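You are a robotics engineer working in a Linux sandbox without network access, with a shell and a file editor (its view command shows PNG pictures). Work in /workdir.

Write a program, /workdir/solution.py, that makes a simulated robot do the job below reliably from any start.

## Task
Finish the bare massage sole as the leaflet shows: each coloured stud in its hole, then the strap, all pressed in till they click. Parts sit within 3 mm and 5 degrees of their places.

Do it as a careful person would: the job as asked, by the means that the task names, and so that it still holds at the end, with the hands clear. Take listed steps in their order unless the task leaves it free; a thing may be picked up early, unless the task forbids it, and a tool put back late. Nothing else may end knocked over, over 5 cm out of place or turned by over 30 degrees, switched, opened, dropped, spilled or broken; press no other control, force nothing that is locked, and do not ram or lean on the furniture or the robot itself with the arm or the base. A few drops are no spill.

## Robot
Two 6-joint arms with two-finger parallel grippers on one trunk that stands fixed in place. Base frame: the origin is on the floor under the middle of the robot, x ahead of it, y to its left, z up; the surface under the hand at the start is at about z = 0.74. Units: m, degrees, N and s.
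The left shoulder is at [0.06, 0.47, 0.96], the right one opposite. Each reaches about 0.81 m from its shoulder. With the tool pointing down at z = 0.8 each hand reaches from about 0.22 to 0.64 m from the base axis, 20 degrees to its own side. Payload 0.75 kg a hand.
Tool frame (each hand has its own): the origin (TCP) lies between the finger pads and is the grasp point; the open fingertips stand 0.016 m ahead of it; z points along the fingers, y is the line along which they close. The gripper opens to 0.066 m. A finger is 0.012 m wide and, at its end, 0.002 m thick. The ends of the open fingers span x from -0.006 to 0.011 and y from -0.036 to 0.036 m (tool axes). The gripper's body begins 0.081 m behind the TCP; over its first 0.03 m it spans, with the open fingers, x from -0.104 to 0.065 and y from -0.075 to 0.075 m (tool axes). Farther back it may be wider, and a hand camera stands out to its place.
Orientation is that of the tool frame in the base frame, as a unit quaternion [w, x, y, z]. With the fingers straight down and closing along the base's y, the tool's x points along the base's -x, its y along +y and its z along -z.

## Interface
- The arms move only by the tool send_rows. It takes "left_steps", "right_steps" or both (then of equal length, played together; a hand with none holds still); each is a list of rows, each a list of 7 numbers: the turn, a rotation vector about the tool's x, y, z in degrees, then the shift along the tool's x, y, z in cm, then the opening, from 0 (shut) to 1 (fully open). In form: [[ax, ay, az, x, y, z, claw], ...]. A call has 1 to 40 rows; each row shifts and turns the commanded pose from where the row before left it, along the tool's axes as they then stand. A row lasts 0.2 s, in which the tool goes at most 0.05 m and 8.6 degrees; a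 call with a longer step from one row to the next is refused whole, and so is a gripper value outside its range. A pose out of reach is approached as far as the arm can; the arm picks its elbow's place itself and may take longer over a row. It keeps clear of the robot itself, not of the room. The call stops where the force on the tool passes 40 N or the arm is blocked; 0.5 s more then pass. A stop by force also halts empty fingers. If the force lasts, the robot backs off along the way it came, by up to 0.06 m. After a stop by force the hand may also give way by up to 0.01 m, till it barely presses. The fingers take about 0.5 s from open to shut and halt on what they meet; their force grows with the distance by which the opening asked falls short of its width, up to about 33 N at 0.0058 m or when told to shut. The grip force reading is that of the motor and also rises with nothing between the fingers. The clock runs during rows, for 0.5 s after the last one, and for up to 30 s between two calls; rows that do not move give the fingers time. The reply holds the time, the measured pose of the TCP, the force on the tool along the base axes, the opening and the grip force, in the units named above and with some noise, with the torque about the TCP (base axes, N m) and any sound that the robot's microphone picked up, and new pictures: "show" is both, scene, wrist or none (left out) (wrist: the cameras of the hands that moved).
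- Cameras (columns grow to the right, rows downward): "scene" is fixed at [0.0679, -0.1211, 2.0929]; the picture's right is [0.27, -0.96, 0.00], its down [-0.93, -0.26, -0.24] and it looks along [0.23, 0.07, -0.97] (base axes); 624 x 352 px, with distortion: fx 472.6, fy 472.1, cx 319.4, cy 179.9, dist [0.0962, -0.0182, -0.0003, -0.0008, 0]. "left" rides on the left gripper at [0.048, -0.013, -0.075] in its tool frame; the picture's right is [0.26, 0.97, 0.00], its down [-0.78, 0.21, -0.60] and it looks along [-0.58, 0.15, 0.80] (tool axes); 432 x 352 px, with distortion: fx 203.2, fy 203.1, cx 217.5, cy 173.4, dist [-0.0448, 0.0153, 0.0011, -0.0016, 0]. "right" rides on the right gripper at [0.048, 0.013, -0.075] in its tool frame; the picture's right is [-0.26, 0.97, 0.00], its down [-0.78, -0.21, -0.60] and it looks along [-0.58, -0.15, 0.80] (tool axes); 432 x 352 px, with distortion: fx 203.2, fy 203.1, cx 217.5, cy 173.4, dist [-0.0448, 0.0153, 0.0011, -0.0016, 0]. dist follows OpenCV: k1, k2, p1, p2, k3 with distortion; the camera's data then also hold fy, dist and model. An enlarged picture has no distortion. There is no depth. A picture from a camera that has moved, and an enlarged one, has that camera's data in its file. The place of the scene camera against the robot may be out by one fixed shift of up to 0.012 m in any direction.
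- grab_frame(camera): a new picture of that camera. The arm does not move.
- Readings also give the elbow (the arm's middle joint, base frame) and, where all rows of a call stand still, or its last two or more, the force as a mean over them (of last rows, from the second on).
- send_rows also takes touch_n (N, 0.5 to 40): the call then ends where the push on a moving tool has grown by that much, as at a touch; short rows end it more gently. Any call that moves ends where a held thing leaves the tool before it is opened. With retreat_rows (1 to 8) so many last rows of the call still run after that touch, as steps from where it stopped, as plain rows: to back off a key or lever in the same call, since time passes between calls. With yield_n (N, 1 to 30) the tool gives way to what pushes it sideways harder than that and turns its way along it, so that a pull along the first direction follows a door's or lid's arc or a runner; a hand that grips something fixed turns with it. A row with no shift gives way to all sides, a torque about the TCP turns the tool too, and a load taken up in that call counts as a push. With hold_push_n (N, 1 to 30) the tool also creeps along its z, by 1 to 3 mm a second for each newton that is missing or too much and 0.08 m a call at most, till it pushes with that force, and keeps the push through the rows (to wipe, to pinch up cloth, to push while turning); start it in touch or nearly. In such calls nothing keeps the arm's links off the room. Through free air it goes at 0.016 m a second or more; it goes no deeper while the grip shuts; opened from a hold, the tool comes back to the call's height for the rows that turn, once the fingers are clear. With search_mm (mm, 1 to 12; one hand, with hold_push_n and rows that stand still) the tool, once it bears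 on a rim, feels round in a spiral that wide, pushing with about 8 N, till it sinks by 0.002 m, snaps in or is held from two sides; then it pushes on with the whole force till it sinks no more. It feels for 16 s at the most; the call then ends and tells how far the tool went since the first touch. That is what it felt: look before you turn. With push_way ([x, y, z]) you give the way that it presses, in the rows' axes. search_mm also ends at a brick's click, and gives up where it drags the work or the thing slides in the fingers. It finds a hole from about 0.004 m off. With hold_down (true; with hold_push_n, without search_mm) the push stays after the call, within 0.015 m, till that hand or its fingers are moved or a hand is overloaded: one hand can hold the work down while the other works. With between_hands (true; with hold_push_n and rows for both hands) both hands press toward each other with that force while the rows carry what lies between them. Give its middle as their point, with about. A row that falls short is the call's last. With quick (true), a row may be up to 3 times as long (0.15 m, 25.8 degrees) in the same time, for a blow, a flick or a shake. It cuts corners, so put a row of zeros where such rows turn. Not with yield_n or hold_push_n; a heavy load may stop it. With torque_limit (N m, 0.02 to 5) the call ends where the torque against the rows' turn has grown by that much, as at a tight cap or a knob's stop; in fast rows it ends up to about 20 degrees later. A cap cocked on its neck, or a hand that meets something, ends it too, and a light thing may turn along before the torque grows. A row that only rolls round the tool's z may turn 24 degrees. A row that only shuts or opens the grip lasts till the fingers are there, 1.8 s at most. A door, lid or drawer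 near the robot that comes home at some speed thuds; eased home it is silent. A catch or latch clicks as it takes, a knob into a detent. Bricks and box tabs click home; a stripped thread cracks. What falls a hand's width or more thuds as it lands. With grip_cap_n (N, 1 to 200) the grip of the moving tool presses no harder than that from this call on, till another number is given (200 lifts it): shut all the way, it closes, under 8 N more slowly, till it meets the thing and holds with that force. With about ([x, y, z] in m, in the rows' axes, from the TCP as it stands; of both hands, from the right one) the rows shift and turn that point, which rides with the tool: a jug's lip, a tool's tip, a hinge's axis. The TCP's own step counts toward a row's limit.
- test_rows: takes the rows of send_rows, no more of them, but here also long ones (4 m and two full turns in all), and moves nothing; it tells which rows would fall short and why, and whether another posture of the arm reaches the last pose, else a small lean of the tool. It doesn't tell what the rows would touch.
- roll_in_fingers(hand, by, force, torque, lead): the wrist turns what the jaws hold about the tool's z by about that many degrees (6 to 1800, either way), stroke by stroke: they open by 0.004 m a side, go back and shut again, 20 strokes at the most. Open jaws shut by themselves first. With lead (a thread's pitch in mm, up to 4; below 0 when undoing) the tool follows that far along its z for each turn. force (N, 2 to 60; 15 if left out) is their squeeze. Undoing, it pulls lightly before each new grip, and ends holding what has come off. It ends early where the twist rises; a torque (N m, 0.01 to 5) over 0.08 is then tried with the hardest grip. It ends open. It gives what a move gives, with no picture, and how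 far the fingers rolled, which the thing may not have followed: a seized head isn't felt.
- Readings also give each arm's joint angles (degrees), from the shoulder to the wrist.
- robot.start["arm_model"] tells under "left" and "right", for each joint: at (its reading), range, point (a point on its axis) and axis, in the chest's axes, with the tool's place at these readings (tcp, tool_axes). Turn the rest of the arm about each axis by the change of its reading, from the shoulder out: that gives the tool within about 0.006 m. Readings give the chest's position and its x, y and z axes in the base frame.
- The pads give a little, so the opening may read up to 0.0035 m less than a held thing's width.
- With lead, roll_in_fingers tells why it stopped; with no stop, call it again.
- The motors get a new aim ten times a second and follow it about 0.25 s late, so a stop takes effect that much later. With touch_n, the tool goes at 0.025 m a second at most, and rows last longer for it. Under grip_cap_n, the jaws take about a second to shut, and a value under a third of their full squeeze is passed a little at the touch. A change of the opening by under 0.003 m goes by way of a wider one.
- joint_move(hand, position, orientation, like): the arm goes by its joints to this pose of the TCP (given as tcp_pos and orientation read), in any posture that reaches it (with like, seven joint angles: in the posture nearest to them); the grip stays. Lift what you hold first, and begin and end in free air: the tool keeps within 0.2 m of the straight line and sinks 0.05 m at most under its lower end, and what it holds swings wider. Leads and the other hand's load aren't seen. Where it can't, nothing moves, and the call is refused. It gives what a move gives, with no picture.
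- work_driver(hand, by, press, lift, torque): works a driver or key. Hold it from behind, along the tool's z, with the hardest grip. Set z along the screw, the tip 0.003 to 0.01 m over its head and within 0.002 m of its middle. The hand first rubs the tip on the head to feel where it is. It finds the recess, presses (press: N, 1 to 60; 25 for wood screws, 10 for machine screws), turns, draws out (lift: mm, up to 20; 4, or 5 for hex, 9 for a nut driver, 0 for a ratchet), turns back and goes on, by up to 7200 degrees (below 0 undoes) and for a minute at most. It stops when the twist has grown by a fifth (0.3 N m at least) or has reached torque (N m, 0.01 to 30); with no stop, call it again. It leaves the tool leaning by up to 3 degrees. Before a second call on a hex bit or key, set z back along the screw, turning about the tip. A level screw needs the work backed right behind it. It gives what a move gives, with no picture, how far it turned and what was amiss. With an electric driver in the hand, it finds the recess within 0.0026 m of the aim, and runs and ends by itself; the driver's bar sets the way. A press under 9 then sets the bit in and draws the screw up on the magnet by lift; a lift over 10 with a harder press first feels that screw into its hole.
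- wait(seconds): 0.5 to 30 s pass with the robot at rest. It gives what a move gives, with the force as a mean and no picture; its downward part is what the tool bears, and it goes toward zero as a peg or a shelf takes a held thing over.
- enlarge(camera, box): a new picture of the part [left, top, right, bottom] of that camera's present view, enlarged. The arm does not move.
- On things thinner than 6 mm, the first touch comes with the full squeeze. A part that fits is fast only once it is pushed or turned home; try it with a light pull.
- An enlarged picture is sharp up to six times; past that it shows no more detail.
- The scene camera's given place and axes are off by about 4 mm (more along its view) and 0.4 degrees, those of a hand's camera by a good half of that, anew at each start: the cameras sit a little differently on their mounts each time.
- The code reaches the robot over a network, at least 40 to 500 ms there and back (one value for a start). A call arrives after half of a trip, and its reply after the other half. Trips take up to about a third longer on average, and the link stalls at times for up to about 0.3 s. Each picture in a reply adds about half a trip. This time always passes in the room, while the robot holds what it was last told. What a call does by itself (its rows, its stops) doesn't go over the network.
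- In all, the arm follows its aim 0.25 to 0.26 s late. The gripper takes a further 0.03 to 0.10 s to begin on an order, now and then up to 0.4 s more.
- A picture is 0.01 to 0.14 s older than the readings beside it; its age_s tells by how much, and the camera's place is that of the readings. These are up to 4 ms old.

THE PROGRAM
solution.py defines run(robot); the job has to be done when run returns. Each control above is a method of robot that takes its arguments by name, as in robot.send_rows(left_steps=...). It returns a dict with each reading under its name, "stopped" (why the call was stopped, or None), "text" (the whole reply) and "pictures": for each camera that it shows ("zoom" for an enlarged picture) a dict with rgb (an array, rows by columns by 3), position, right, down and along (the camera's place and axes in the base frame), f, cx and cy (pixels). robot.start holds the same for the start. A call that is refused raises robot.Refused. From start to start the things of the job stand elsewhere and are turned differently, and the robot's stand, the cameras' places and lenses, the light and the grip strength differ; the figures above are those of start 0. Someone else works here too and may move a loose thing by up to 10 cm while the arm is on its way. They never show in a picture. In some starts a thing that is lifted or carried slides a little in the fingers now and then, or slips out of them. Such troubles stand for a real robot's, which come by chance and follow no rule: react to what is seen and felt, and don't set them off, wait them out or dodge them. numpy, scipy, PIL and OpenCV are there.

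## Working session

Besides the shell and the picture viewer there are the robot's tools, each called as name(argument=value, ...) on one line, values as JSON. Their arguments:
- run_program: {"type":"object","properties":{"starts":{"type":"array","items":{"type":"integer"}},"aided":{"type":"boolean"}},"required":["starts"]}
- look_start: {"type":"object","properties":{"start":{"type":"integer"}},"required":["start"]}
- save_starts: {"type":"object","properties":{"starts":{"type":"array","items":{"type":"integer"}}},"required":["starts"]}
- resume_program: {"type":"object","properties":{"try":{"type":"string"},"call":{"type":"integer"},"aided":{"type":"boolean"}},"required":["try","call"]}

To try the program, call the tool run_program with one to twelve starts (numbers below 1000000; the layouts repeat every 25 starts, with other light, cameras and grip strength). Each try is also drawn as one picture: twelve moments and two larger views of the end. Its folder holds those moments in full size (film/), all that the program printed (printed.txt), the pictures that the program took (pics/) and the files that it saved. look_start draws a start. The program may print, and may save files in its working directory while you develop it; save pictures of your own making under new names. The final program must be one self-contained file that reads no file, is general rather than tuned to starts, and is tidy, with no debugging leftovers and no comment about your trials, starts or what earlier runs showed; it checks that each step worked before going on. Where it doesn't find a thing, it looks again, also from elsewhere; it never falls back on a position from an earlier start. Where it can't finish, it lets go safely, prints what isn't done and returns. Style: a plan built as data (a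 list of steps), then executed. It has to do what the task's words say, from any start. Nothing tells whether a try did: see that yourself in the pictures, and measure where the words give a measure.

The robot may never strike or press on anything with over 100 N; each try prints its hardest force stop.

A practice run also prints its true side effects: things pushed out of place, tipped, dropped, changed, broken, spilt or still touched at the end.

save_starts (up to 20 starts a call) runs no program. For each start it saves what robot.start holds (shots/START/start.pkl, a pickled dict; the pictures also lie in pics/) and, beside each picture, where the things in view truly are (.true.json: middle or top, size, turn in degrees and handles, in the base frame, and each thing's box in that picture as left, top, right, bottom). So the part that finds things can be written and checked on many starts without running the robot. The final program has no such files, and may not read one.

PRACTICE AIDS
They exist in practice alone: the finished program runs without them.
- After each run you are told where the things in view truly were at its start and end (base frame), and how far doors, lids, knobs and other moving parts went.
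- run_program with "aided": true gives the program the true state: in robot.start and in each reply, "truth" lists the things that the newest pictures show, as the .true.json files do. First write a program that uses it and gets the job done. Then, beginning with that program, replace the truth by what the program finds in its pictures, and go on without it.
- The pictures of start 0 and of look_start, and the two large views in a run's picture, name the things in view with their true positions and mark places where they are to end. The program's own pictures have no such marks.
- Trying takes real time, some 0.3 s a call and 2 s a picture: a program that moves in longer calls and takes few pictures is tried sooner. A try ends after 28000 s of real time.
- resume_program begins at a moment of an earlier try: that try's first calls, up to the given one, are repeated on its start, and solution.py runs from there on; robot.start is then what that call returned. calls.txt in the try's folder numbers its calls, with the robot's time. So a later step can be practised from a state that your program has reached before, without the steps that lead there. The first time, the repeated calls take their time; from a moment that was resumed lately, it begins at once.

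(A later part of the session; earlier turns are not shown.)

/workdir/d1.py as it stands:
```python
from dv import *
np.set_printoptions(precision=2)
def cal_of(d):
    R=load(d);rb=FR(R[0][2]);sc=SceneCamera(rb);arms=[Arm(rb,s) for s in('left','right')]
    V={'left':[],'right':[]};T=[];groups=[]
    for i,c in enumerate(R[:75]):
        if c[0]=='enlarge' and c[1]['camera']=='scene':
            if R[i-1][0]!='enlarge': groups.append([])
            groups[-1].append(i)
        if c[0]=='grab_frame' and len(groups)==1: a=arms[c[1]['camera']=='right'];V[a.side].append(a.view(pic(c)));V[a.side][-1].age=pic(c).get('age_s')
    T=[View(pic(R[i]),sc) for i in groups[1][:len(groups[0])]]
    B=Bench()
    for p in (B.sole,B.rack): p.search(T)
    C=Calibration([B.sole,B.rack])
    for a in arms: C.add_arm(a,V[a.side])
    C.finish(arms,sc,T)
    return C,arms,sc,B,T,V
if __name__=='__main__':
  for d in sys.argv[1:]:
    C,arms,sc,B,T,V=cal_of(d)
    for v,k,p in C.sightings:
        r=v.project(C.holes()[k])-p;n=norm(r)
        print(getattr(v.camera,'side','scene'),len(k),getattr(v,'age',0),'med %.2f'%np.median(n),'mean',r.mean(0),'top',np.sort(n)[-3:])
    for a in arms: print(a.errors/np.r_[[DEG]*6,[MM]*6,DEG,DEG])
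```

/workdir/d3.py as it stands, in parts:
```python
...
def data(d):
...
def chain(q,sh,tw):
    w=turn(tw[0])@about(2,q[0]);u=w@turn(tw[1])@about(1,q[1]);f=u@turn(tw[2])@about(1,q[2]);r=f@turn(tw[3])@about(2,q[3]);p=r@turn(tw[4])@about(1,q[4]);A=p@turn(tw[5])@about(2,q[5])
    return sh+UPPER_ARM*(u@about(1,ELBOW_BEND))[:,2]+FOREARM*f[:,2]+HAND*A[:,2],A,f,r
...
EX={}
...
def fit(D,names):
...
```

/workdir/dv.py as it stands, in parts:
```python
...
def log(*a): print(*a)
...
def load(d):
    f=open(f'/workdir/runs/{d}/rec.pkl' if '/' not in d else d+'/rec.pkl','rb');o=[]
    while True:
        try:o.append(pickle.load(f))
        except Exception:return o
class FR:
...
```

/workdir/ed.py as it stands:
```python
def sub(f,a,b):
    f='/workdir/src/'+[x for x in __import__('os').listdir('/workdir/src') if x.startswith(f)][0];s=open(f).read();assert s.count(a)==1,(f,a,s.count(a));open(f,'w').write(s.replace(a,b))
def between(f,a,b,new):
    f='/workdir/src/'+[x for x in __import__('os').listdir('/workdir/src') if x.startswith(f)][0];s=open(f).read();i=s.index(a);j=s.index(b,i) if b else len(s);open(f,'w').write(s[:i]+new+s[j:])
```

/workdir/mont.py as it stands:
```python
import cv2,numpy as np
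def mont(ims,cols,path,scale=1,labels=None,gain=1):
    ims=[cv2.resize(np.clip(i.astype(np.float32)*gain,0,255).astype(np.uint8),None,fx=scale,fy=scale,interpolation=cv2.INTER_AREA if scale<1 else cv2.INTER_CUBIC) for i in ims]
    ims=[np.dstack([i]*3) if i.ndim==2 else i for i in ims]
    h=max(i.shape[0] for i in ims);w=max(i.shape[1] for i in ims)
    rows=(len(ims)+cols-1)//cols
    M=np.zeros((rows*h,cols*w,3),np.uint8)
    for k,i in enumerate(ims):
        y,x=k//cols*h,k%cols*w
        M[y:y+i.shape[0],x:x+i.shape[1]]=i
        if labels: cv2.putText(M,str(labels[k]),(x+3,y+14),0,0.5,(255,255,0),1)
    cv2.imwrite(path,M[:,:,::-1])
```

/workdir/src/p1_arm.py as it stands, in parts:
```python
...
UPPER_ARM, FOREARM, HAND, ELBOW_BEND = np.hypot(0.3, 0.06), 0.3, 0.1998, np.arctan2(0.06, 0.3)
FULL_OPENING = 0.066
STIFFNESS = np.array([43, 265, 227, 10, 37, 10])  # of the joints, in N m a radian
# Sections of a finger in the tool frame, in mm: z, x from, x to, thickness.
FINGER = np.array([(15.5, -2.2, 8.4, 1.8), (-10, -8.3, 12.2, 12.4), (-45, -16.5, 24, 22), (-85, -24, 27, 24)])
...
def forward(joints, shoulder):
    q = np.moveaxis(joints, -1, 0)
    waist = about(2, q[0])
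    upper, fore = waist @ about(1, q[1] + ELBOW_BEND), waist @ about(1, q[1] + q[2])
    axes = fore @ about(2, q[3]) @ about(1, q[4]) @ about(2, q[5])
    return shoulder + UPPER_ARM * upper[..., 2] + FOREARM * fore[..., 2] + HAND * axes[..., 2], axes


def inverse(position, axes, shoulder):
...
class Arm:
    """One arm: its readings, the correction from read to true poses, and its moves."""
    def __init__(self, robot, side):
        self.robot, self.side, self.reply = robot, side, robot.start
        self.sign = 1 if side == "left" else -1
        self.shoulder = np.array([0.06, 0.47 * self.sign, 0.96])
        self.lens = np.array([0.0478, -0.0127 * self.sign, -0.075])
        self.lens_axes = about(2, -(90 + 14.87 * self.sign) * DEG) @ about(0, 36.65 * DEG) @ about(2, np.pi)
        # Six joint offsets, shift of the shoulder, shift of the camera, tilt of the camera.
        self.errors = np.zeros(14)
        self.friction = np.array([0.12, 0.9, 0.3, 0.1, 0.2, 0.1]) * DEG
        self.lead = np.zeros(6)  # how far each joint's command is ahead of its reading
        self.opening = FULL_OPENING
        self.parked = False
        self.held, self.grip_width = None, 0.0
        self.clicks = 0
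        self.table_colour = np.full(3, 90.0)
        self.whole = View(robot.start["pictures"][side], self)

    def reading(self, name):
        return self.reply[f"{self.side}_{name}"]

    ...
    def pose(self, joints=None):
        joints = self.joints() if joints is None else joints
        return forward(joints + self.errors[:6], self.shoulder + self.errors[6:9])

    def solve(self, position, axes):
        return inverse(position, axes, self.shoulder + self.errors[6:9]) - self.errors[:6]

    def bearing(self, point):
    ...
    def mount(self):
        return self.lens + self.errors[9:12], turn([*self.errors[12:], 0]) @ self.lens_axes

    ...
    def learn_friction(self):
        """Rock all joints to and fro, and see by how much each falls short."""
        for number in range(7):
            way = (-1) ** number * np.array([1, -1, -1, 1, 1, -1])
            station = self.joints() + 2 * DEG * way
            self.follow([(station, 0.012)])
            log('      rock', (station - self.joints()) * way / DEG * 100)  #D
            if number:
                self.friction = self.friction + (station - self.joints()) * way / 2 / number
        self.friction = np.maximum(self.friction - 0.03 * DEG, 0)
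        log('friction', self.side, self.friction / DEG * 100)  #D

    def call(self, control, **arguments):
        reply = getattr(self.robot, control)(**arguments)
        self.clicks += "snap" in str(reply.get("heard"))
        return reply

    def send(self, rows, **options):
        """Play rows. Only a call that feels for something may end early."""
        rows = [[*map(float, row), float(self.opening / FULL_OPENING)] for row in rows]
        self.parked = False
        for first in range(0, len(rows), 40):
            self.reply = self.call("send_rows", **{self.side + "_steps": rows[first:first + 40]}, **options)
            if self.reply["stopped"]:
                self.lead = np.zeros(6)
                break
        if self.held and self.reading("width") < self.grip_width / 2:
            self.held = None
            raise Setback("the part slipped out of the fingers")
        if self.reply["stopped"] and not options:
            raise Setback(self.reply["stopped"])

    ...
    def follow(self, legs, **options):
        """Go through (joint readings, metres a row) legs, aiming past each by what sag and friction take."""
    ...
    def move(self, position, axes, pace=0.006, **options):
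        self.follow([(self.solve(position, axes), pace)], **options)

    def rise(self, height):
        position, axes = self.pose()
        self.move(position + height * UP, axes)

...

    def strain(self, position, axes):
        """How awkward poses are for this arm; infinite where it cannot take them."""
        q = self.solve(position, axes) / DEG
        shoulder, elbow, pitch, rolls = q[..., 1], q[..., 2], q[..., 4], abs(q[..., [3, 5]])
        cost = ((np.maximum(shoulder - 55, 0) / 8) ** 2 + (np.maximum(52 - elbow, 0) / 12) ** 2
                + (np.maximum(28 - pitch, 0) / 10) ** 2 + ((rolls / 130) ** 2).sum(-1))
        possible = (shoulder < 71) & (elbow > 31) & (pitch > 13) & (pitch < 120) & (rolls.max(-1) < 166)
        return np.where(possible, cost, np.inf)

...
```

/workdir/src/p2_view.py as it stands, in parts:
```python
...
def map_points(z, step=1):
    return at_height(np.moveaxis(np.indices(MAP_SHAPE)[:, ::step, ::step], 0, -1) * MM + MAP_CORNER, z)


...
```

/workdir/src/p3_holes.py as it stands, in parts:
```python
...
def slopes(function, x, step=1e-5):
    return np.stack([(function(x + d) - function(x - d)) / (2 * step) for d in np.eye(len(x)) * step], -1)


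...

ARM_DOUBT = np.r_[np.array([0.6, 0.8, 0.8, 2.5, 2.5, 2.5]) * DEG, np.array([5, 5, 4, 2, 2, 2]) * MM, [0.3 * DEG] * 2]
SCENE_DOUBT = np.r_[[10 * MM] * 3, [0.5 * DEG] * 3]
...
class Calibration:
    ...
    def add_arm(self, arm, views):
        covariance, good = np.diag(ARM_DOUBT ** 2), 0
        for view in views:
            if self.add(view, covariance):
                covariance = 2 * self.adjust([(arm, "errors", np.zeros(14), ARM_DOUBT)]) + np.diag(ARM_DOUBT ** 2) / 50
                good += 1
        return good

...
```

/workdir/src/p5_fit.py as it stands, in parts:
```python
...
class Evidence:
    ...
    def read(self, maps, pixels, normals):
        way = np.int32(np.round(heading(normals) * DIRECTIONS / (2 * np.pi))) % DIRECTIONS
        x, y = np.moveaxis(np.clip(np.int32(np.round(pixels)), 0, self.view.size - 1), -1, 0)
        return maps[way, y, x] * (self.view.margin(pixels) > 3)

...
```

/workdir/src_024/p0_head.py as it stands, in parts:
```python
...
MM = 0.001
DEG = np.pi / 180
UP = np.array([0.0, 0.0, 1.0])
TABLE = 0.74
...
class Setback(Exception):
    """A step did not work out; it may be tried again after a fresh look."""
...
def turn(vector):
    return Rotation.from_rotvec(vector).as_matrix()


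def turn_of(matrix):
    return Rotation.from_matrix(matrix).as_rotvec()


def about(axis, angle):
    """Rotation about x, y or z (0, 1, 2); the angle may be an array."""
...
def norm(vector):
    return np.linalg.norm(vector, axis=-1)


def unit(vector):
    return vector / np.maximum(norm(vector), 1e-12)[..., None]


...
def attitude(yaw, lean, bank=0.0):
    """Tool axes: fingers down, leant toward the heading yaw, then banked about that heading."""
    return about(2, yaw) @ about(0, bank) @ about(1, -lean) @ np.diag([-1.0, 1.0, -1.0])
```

```bash
cd /workdir && cat > d4.py <<'E'
from d3 import *
for j in range(6):
    EX[f'twy{j}']=(1,lambda x,q,j=j:(0,np.outer(np.eye(6)[j],(0,x[0],0))))
    EX[f'twz{j}']=(1,lambda x,q,j=j:(0,np.outer(np.eye(6)[j],(0,0,x[0]))))
sets=[[],['twx0','twy0'],['twx5','twy5'],['twx4','twx5'],['twx0','twy0','twx5'],['twx0','twy0','twx4'],['twx0','twy0','twx4','twx5','twy5'],['twx0','twy0','ecc0','ecc3','ecc4','ecc5']]
for d in sys.argv[1:]:
    for D in data(d):
        o=[fit(D,s) for s in sets];print(d[-3:],D[0][0],' '.join(f'{r:.2f}' for r,x in o),o[1][1][14:]/DEG,o[6][1][14:]/DEG,o[6][1][3:6]/DEG)
E
time python3 d4.py 025_start105 025_start122 025_start111 024_start1 024_start4 024_start6 024_start24; python3 - <<'E'
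from dv import *
for d in ('025_start105','024_start24','025_start122'):
    s=load(d)[0][2];print(s['chest position'],s['chest axes'],[(j['point'],j['axis']) for j in s['arm_model']['right']['joints'][:1]] if 'joints' in s['arm_model']['right'] else str(s['arm_model']['right'])[:300])
E
```

```text
105 l 0.19 0.17 0.19 0.19 0.16 0.16 0.16 0.16 [ 0.03 -0.24] [-0.03 -0.27 -0.03 -0.01 -0.66] [ 0.02 -0.46  5.  ]
105 r 0.69 0.59 0.49 0.48 0.34 0.42 0.34 0.33 [ 1.   -0.38] [ 0.79 -0.12  0.02 -0.46  2.29] [ 1.42  1.58 -2.35]
122 l 0.17 0.14 0.17 0.17 0.14 0.14 0.14 0.13 [0.28 0.4 ] [ 0.32  0.44  0.01  0.03 -1.22] [ 1.02 -0.85  2.66]
122 r 0.36 0.27 0.31 0.31 0.21 0.22 0.21 0.17 [ 0.51 -0.16] [ 0.45 -0.08 -0.05 -0.09  1.29] [ 3.29  0.89 -0.7 ]
111 l 0.20 0.15 0.20 0.20 0.15 0.15 0.15 0.13 [ 0.23 -0.23] [ 0.24 -0.22  0.05 -0.04 -0.42] [-0.46 -0.29 -1.1 ]
111 r 0.13 0.12 0.12 0.12 0.12 0.12 0.12 0.11 [-0.12  0.04] [-0.07  0.01  0.02 -0.01 -0.84] [-2.02 -0.58 -0.9 ]
rt1 l 0.17 0.15 0.17 0.17 0.14 0.14 0.14 0.12 [-0.03 -0.32] [-0.08 -0.35  0.01 -0.07  0.35] [-0.56  0.24  1.11]
rt1 r 0.19 0.17 0.16 0.16 0.13 0.14 0.13 0.13 [0.1  0.08] [ 0.04  0.14 -0.03 -0.07  1.48] [-1.08  1.03  0.26]
rt4 l 0.16 0.16 0.16 0.16 0.16 0.15 0.15 0.14 [0.14 0.01] [ 0.05 -0.03 -0.07  0.03 -0.69] [-1.29 -0.48 -0.31]
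rt4 r 0.32 0.23 0.32 0.31 0.22 0.22 0.22 0.18 [0.36 0.13] [ 0.36  0.16 -0.09  0.04  2.07] [1.57 1.44 0.7 ]
rt6 l 1.28 1.27 1.27 1.27 1.26 1.26 1.26 1.12 [0.08 0.44] [0.29 0.56 0.1  0.04 1.93] [-0.74  1.34  2.6 ]
rt6 r 0.19 0.16 0.18 0.18 0.16 0.16 0.16 0.13 [ 0.2  -0.04] [ 0.22 -0.06  0.03 -0.01 -0.15] [ 0.51 -0.11 -3.33]
t24 l 0.57 0.48 0.43 0.43 0.37 0.39 0.37 0.27 [-0.98  0.02] [-0.44  0.34  0.04  0.35  2.21] [-2.08  1.54 -2.83]
t24 r 0.34 0.15 0.34 0.34 0.14 0.15 0.14 0.12 [0.1  0.55] [ 0.09  0.57  0.02 -0.05 -1.04] [-0.08 -0.72 -0.69]
[0.0, 0.0001, 0.9599] [[1.0, 0.0, 0.0], [0.0, 1.0, 0.0], [0.0, 0.0, 1.0]] {'at': [50.74, 10.44, 0.0, 78.14, -0.02, 92.11, 50.61], 'range': [[-175.0, 175.0], [-104.0, 70.0], [0.0, 0.0], [2.0, 178.0], [-175.0, 175.0], [-105.0, 126.0], [-175.0, 175.0]], 'point': [[0.06, -0.47, -0.0481], [0.06, -0.47, 0.0], [0.06, -0.47, 0.0], [0.1315, -0.3826, 0.2842], [0.258, -0.2278, 0.289
[-0.0, 0.0002, 0.9601] [[1.0, 0.0004, 0.0], [-0.0004, 1.0, 0.0], [0.0, 0.0, 1.0]] {'at': [39.73, 4.18, 0.0, 79.68, -0.01, 96.77, 39.59], 'range': [[-175.0, 175.0], [-104.0, 70.0], [0.0, 0.0], [2.0, 178.0], [-175.0, 175.0], [-105.0, 126.0], [-175.0, 175.0]], 'point': [[0.06, -0.47, -0.048], [0.06, -0.47, 0.0], [0.06, -0.47, 0.0], [0.1225, -0.418, 0.2949], [0.2754, -0.2909, 0.3162]
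[0.0001, 0.0001, 0.96] [[1.0, 0.0004, 0.0], [-0.0004, 1.0, 0.0], [0.0, 0.0, 1.0]] {'at': [30.15, -6.9, 0.0, 95.02, -0.06, 92.35, 30.0], 'range': [[-175.0, 175.0], [-104.0, 70.0], [0.0, 0.0], [2.0, 178.0], [-175.0, 175.0], [-105.0, 126.0], [-175.0, 175.0]], 'point': [[0.06, -0.47, -0.0481], [0.06, -0.47, 0.0], [0.06, -0.47, 0.0], [0.08, -0.4584, 0.305], [0.2528, -0.358, 0.3115], [
real	0m12.533s
user	0m12.593s
sys	0m0.104s
```

```bash
cd /workdir && cat > d5.py <<'E'
from d3 import *
for j in range(6):
    EX[f'twy{j}']=(1,lambda x,q,j=j:(0,np.outer(np.eye(6)[j],(0,x[0],0))))
for d,k in (('025_start105',1),('024_start24',0),('024_start6',0),('025_start122',1)):
    D=data(d)[k];S=D[5];print(d)
    for i in range(len(S)):
        r,x=fit(D[:5]+(S[:i]+S[i+1:],),['twx0','twy0'])
        # free pose of this view as joint offsets
        q,H,p=S[i];side,sh,lens,LA=D[:4]
        def res(y):
            tw=np.zeros((6,3));tw[0,:2]=x[14:]
            P,A,_,_=chain(q+x[:6]+y,sh+x[6:9],tw);l=(H-P-A@(lens+x[9:12]))@(A@turn([*x[12:14],0])@LA);return np.r_[((l[:,:2]/l[:,2:]-p)*203).ravel(),y/DEG*.1]
        f=least_squares(res,np.zeros(6));print('  ',i,np.round(q/DEG),'%.2f'%r,x[14:]/DEG,'own %.2f'%np.sqrt((f.fun**2).mean()),f.x/DEG)
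E
python3 d5.py
```

```text
025_start105
   0 [  51.   29.   87.  -14.   49. -137.] 0.61 [ 1.18 -0.44] own 0.06 [ 0.11  0.28 -0.55 -0.08  0.73  0.18]
   1 [59. 35. 79. -0. 56. -0.] 0.61 [ 0.94 -0.35] own 0.10 [-0.14  0.05 -0.12  0.18  0.07 -0.19]
   2 [ 47.  53.  40.   0.  86. -73.] 0.60 [ 1.02 -0.44] own 0.04 [-0.14  0.03 -0.19  0.11  0.24 -0.12]
   3 [51. 34. 79. -0. 68. 73.] 0.60 [ 1.21 -0.55] own 0.06 [ 0.24 -0.06  0.09 -0.26  0.05  0.43]
   4 [ 36.  18. 116.   1.  16.  -0.] 0.42 [0.3  0.41] own 0.07 [ 0.01 -0.22  0.4   1.07 -0.44 -1.  ]
   5 [ 69.  33.  91. -40.  49.  93.] 0.49 [ 0.77 -0.21] own 0.09 [-0.15  0.2  -0.17  0.05  0.2  -0.17]
   6 [ 26.  29. 100.  42.  47. -98.] 0.45 [ 1.21 -0.59] own 0.08 [-0.14 -0.03 -0.14 -0.35  0.   -0.05]
   7 [51. 30. 98.  0. 20. -1.] 0.45 [ 1.31 -0.87] own 0.10 [ 0.06  0.12 -0.11  0.43 -0.11 -0.3 ]
024_start24
   0 [ -53.   53.   41.  -13.   68. -143.] 0.46 [-1.29 -0.15] own 0.08 [-0.13  0.36 -0.92  0.47  0.75 -0.1 ]
   1 [-56.  29.  90.  -0.  51.  -1.] 0.47 [-1.04  0.14] own 0.07 [ 0.05 -0.06  0.25 -0.03 -0.16 -0.1 ]
   2 [-55.  56.  34.   0.  89. -72.] 0.47 [-1.25 -0.28] own 0.06 [-0.08 -0.6   1.13  0.14 -0.57  0.13]
   3 [-58.  54.  38.  -0.  87.  72.] 0.49 [-1.01 -0.02] own 0.07 [ 0.19  0.64 -1.29 -0.24  0.96  0.3 ]
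   4 [-56.  56.  46.  -0.  48.   0.] 0.48 [-1.04  0.02] own 0.04 [ 0.06 -0.09  0.1  -0.24 -0.1   0.33]
   5 [-38.  42.  76. -37.  54.  86.] 0.43 [-1.05  0.04] own 0.08 [ 0.01  0.06 -0.38  0.35  0.17 -0.04]
   6 [-72.  56.  45.  31.  67. -75.] 0.46 [-0.83  0.11] own 0.10 [ 0.1  -0.2   0.66  0.07 -0.65 -0.28]
   7 [-49.  27. 106.   1.  15.  -1.] 0.24 [-0.15  0.47] own 0.09 [-0.03 -0.09 -0.03 -1.08  0.21  0.92]
024_start6
   0 [ -51.   56.   35.  -12.   72. -144.] 1.21 [-0.16  0.03] own 0.75 [-0.25 -4.34  7.61 -0.09 -4.87  1.27]
   1 [-55.  30.  89.  -0.  52.  -0.] 1.27 [-0.12  0.27] own 0.91 [ 0.26 -0.2   0.47 -0.53 -0.49  1.18]
   2 [-54.  54.  37.  -0.  88. -72.] 1.05 [0.64 1.12] own 1.03 [  0.83  -8.48  15.63  -1.46 -11.4    1.85]
   3 [-55.  54.  40.  -0.  86.  72.] 1.22 [0.11 0.44] own 0.92 [-0.65 -5.28 10.03  1.17 -7.35 -1.18]
   4 [-37.  45.  73. -36.  55.  85.] 1.25 [-0.9  -0.48] own 0.16 [-0.4   0.12 -0.26  1.3  -0.27 -1.7 ]
   5 [-69.  58.  41.  31.  68. -73.] 1.25 [1.18 1.44] own 0.11 [-0.1   1.56 -1.93  0.97  1.29  0.46]
   6 [-48.  28. 104.   2.  16.  -3.] 1.29 [0.34 0.44] own 0.08 [-0.27  0.47 -0.81  0.82  0.72 -1.19]
025_start122
   0 [  39.   25.   94.  -14.   46. -137.] 0.27 [ 0.59 -0.18] own 0.07 [ 0.24  0.1  -0.18 -0.39  0.35  0.5 ]
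   1 [47. 28. 92. -1. 51.  0.] 0.27 [ 0.46 -0.14] own 0.08 [-0.07 -0.03 -0.06  0.1   0.1  -0.09]
   2 [ 34.  45.  56.   0.  78. -73.] 0.27 [ 0.5  -0.16] own 0.06 [-0.05  0.26 -0.61 -0.04  0.56 -0.08]
   3 [38. 29. 87. -0. 65. 73.] 0.27 [ 0.46 -0.11] own 0.08 [ 0.07  0.1  -0.18  0.    0.16  0.16]
   4 [ 24.  17. 118.   1.  15.  -0.] 0.25 [0.34 0.18] own 0.04 [ 0.06 -0.14  0.12 -0.   -0.11  0.07]
   5 [ 58.  29.  99. -43.  48.  97.] 0.21 [ 0.42 -0.08] own 0.09 [-0.1   0.08 -0.08  0.09  0.09 -0.17]
   6 [  12.   27.  105.   44.   46. -101.] 0.24 [ 0.56 -0.27] own 0.10 [-0.   -0.06 -0.01 -0.25 -0.07  0.03]
   7 [ 40.  26. 106.  -1.  16.   1.] 0.22 [ 0.6  -0.42] own 0.08 [ 0.01  0.07 -0.05  0.37 -0.02 -0.32]
```

```bash
cd /workdir && cp -r src src_025 && cat > /tmp/e.py <<'E'
from ed import *
sub('p1','''        # Six joint offsets, shift of the shoulder, shift of the camera, tilt of the camera.
        self.errors = np.zeros(14)''','''        # Six joint offsets, shift of the shoulder, shift of the camera, tilt of the camera, tilt of the shoulder.
        self.errors = np.zeros(16)''')
sub('p1','''        joints = self.joints() if joints is None else joints
        return forward(joints + self.errors[:6], self.shoulder + self.errors[6:9])

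    def solve(self, position, axes):
        return inverse(position, axes, self.shoulder + self.errors[6:9]) - self.errors[:6]
''','''        position, axes = forward((self.joints() if joints is None else joints) + self.errors[:6], 0)
        tilt = turn([*self.errors[14:], 0])
        return self.shoulder + self.errors[6:9] + position @ tilt.T, tilt @ axes

    def solve(self, position, axes):
        tilt = turn([*self.errors[14:], 0])
        return inverse((position - self.shoulder - self.errors[6:9]) @ tilt, tilt.T @ axes, 0) - self.errors[:6]
''')
sub('p1','turn([*self.errors[12:], 0]) @ self.lens_axes','turn([*self.errors[12:14], 0]) @ self.lens_axes')
sub('p1','self.friction = np.maximum(self.friction - 0.03 * DEG, 0)','self.friction = np.maximum(self.friction - TREMOR, 0)')
sub('p1','''# Sections of a finger''','''TREMOR = np.array([0.02, 0.03, 0.08, 0.08, 0.09, 0.12]) * DEG  # of the motors' aim; it shakes the joints along
# Sections of a finger''')
sub('p1','''        self.clicks += "snap" in str(reply.get("heard"))
        return reply''','''        if "snap" in str(reply.get("heard")):
            self.clicks += 1
            self.held = None  # it belongs to the sole now
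        return reply''')
sub('p1','''        """Play rows. Only a call that feels for something may end early."""''','''        """Play rows. Only a call that is meant to bear on something may end early."""''')
between('p1','    def rise(self, height):','    def strain(self','''    def back_off(self, shift):
        position, axes = self.pose()
        self.move(position + shift, axes)

    def set_opening(self, opening):
        self.opening = min(opening, FULL_OPENING)
        self.send(np.zeros((2, 6)))

    def lower(self, position, axes, beside, above, way=UP):
        """Come down onto a pose from that way in ever shorter steps, till no farther beside and above it than this."""
        arrears = np.zeros(6)
        for _ in range(9):
            error = self.pose()[0] - position
            height = error @ way
            aside = error - height * way
            log('      lower', error / MM, turn_of(self.pose()[1] @ axes.T) / DEG, self.reading('ft_force'))  #D
            if height < above and norm(aside) < beside or height < -0.3 * MM:
                break
            if (self.pose()[0] - self.pose(self.joints() + arrears)[0]) @ way > 13 * MM:
                self.lead = self.lead + arrears
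                self.back_off(0.03 * way)
                raise Setback("something is in the hand's way")
            left = max(height * (0.25 if norm(aside) < 1.5 * beside + 0.08 * height else 0.6) - 0.2 * MM, 0)
            joints = self.solve(position + left * way + min(norm(aside) / 4, 0.3 * MM) * unit(aside), axes)
            joints[1] = max(joints[1], self.joints()[1] + 0.04 * DEG)  # the shoulder is too stiff to turn back a little
            self.follow([(joints, 0.006)])
            arrears += joints - self.joints()

    def sink(self, position, axes):
        """Go gently down to a pose and a little past it; gives how far above it the hand has stayed."""
        self.move(position - 2 * MM * UP, axes, 0.003, touch_n=HARDEST_PUSH)
        log('    sunk', (self.pose()[0] - position) / MM, self.reading('ft_force'))  #D
        return self.pose()[0][2] - position[2]

    def press(self, force):
        """Push straight down with that force, aiming past by as much as each joint will give way."""
        joints = self.joints()
        give = -slopes(lambda q: forward(q, 0)[0][2], joints) / STIFFNESS
        self.follow([(joints + force * give, 0.003)], touch_n=HARDEST_PUSH)

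    def feel_for_hole(self):
        down = forward(self.joints(), 0)[1].T @ -UP
        self.send(np.zeros((5, 6)), hold_push_n=8, search_mm=4, push_way=down.tolist())
        if not self.reply["stopped"]:  # a stop at a touch sets the command back to where the hand is
            self.send([np.r_[0, 0, 0, down / 10]] * 12, touch_n=0.5)
            log('    resync', self.reply["stopped"])  #D

    def rest_pose(self, eye):
        """The pose near the shoulder in which the arm hides least of the table from that standpoint."""
        sights = unit(map_points(TABLE, 20)[3:24, 7:-7].reshape(-1, 3) - eye)

        def shadow(pose):
            joints, wrist = self.solve(*pose), pose[0] + HAND * UP
            elbow = self.shoulder + UPPER_ARM * about(2, joints[0]) @ about(1, joints[1] + ELBOW_BEND) @ UP
            links = np.linspace([self.shoulder, elbow, wrist], [elbow, wrist, pose[0]], 10).reshape(-1, 1, 3) - eye
            return ((norm(np.cross(links, sights)) < 0.1) & ((links * sights).sum(2) > 0)).any(0).sum()

        bearings = -self.sign * np.array([90, 110, 70, 130, 40, 10, -20, -45]) * DEG
        return min(((self.shoulder + about(2, bearing) @ (0.25, 0, 0.02), attitude(bearing, 0.0))
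                    for bearing in bearings), key=shadow)

''')
sub('p1','FULL_OPENING = 0.066\n','FULL_OPENING = 0.066\nHARDEST_PUSH = 35\n')
import re
s=open('src/p3_holes.py').read().replace('np.zeros(14)','np.zeros(16)').replace('[0.3 * DEG] * 2]','[0.3 * DEG] * 4]');open('src/p3_holes.py','w').write(s)
s=open('src/p8_job.py').read().replace('np.zeros(14)','np.zeros(16)');open('src/p8_job.py','w').write(s)
E
python3 -c "exec(open('/tmp/e.py').read())"; cat > d6.py <<'E'
from dv import *
o=[]
for f in sorted(glob.glob('shots/*/start.pkl')+glob.glob('runs/025*/rec.pkl')):
    s=pickle.load(open(f,'rb'));rb=FR(s[2]) if isinstance(s,tuple) else FR.__new__(FR)
    if not isinstance(s,tuple): rb.start=s
    eye=np.array(rb.start['pictures']['scene']['position']);b=[]
    for side in('left','right'):
        a=Arm(rb,side);b.append(round(-a.sign*a.bearing(a.rest_pose(eye)[0])/DEG))
    if b!=[90,90]: print(f.split('/')[1],np.round(eye*100),b)
E
python3 d6.py; grep -n "search_mm\|felt" -A2 runs/025_start111/log.txt | grep -v carry | head -20 | cut -c1-300
```

```text
025_start100 [-15.  39. 151.] [-20, 110]
205 [ -2. -23. 205.] [90, 110]
211 [  6.  -4. 168.] [90, 110]
216 [ -5. -20. 203.] [90, 110]
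219 [  6.  -6. 169.] [90, 110]
4 [  3. -24. 171.] [90, 110]
109:[111]     felt [-4.6  1.3  0.5] [-4.6, 8.2, -0.7]
110-[112]       TEXT stopped in row 7 (left hand): the force on the tool changed by as much as was asked; the commanded pose now lies on the row's line, as far along as the tool got
111-[112]     pushed [-4.5  2.   0.3] [-3.5, 5.9, 1.1] None
--
198:[176]     felt [ 1.6 -3.2  1.2] [13.7, -14.4, 2.8]
199-[177]       TEXT stopped in row 7 (left hand): the force on the tool changed by as much as was asked; the commanded pose now lies on the row's line, as far along as the tool got
200-[177]     pushed [ 1.3 -2.7  1.3] [12.5, -13.4, 0.1] None
--
250:[215]     felt [ 2.3 -4.5 -0.4] [11.8, -14.8, 3.1]
251-[216]       TEXT stopped in row 12 (left hand): the force on the tool changed by as much as was asked; the commanded pose now lies on the row's line, as far along as the tool got
252-[216]     pushed [ 1.6 -3.5 -0.3] [2.8, -2.5, 1.7] None
--
351:[292]     felt [ 1.3 -2.8  0.4] [-3.6, 7.5, -0.7]
352-[293]       TEXT heard: pop | stopped in row 3 (left hand): the force on the tool changed by as much as was asked; the commanded pose now lies on the row's line, as far along as the tool got
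353-[293]     pushed [ 1.  -2.3  1.9] [-10.0, 15.0, 0.9] pop
--
412:[333]     felt [1.  0.9 0.4] [-5.6, -5.0, 0.2]
413-[334]       TEXT stopped in row 2 (right hand): the force on the tool changed by as much as was asked; the commanded pose now lies on the row's line, as far along as the tool got
414-[334]     pushed [0.4 0.3 1.7] [-15.4, -12.5, -0.1] None
--
```

```bash
cd /workdir && grep -oh "heard: [a-z, ]*" runs/02[45]*/log.txt | sort | uniq -c; grep -n "heard: [a-z, ]*pop" -B4 -A3 runs/02[45]*/log.txt | cut -c6-250 | head -70
```

```text
      2 heard: pop
      2 heard: pop 
      5 heard: snap
     72 heard: snap 
024_start1/log.txt-520-[443]       lower [-0.3  0.5  1.2] [ 0.3 -0.   0. ] [-2.2, -1.2, 6.1]
024_start1/log.txt-521-[444]       lower [ 0.  -0.1 -0.7] [-0.  -0.  -0.1] [-3.8, -5.5, 5.6]
024_start1/log.txt-522-[445]       TEXT the right tool went since the first touch: [0.0001, -0.0008, -0.0002] | heard: snap
024_start1/log.txt-523-[445]     pushed [ 1.3 -0.7  0.1] [-3.1, 4.3, 21.0] None snap
024_start1/log.txt:524:[446]       TEXT heard: pop
024_start1/log.txt-525-[446]     opened [1.  0.4 0.1] [-5.6, -3.7, 20.6]
024_start1/log.txt-526-[447]     risen [-1.6 -7.6 14.7] [5.8, 7.1, -9.5]
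024_start1/log.txt-527-[448]   seated yellow [ 345.5 -167.2  768.5] tilt 0.0 az 0.0 like [] | true-fit [ 4.5 -3.8  1. ] tilt 0 yaw -41.0

024_start4/log.txt-325-[288]       lower [-1.1 -0.6 -0.2] [-0.5  0.2 -0.2] [-10.7, -8.6, 3.1]
024_start4/log.txt-326-[289]       lower [ 0.2  0.5 -0.1] [-0.1 -0.1 -0. ] [1.2, 2.4, 4.2]
024_start4/log.txt-327-[290]       TEXT the right tool went since the first touch: [-0.0001, -0.0001, -0.0002] | heard: snap | stopped in row 5 (right hand): it sank and bears again, or is held from two sides; the commanded pose is now the measu
024_start4/log.txt-328-[290]     pushed [1.5 0.9 0. ] [-4.7, -1.2, 3.0] stopped in row 5 (right hand): it sank and bears again, or is held from two sides; the commanded pose is now the measured one snap
024_start4/log.txt:329:[291]       TEXT heard: pop
024_start4/log.txt-330-[291]     opened [1.3 2.1 0.3] [-5.6, -5.6, 0.8]
024_start4/log.txt-331-[292]     risen [ 0.5  2.4 27.4] [-2.6, -3.6, -11.0]
024_start4/log.txt-332-[293]   seated green [ 408.5 -251.4  768.5] tilt 0.0 az 0.0 like [] | true-fit [5.5 2.4 1. ] tilt 0 yaw 20.0

025_start111/log.txt-348-[291]       TEXT stopped in row 2 (left hand): the force on the tool changed by as much as was asked; the commanded pose now lies on the row's line, as far along as the tool got
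025_start111/log.txt-349-[291]     sunk [-0.   1.   9.4] [-6.7, 11.9, -0.8]
025_start111/log.txt-350-[292]       TEXT the left tool went since the first touch: [0.0008, -0.0016, -0.0004] | heard: snap | stopped in row 5 (left hand): it sank and bears again, or is held from two sides; the commanded pose is now the measur
025_start111/log.txt-351-[292]     felt [ 1.3 -2.8  0.4] [-3.6, 7.5, -0.7]
025_start111/log.txt:352:[293]       TEXT heard: pop | stopped in row 3 (left hand): the force on the tool changed by as much as was asked; the commanded pose now lies on the row's line, as far along as the tool got
025_start111/log.txt-353-[293]     pushed [ 1.  -2.3  1.9] [-10.0, 15.0, 0.9] pop
025_start111/log.txt-354-[295]     risen [ 0.8 -1.7 32.2] [-1.5, 1.3, -7.9]
025_start111/log.txt-355-[295] STEP ('green', (100, -21))

025_start111/log.txt-536-[420]       TEXT stopped in row 3 (left hand): the force on the tool changed by as much as was asked; the commanded pose now lies on the row's line, as far along as the tool got
025_start111/log.txt-537-[420]     sunk [-0.5 -0.2 10.1] [-5.1, 9.1, -1.7]
025_start111/log.txt-538-[421]       TEXT the left tool went since the first touch: [0.0004, -0.001, -0.0081] | heard: snap | stopped in row 5 (left hand): it sank and bears again, or is held from two sides; the commanded pose is now the measure
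025_start111/log.txt-539-[421]     felt [ 1.4 -4.7  1.1] [-1.6, 1.8, 1.0]
025_start111/log.txt:540:[422]       TEXT heard: pop | stopped in row 3 (left hand): the force on the tool changed by as much as was asked; the commanded pose now lies on the row's line, as far along as the tool got
025_start111/log.txt-541-[422]     pushed [ 1.1 -3.7  1.5] [-5.0, 9.9, -0.4] pop
025_start111/log.txt-542-[424]     risen [ 1.1 -0.6 33.4] [0.3, -0.8, -7.0]
025_start111/log.txt-543-[424] STEP ('yellow', (-107, -17))
```

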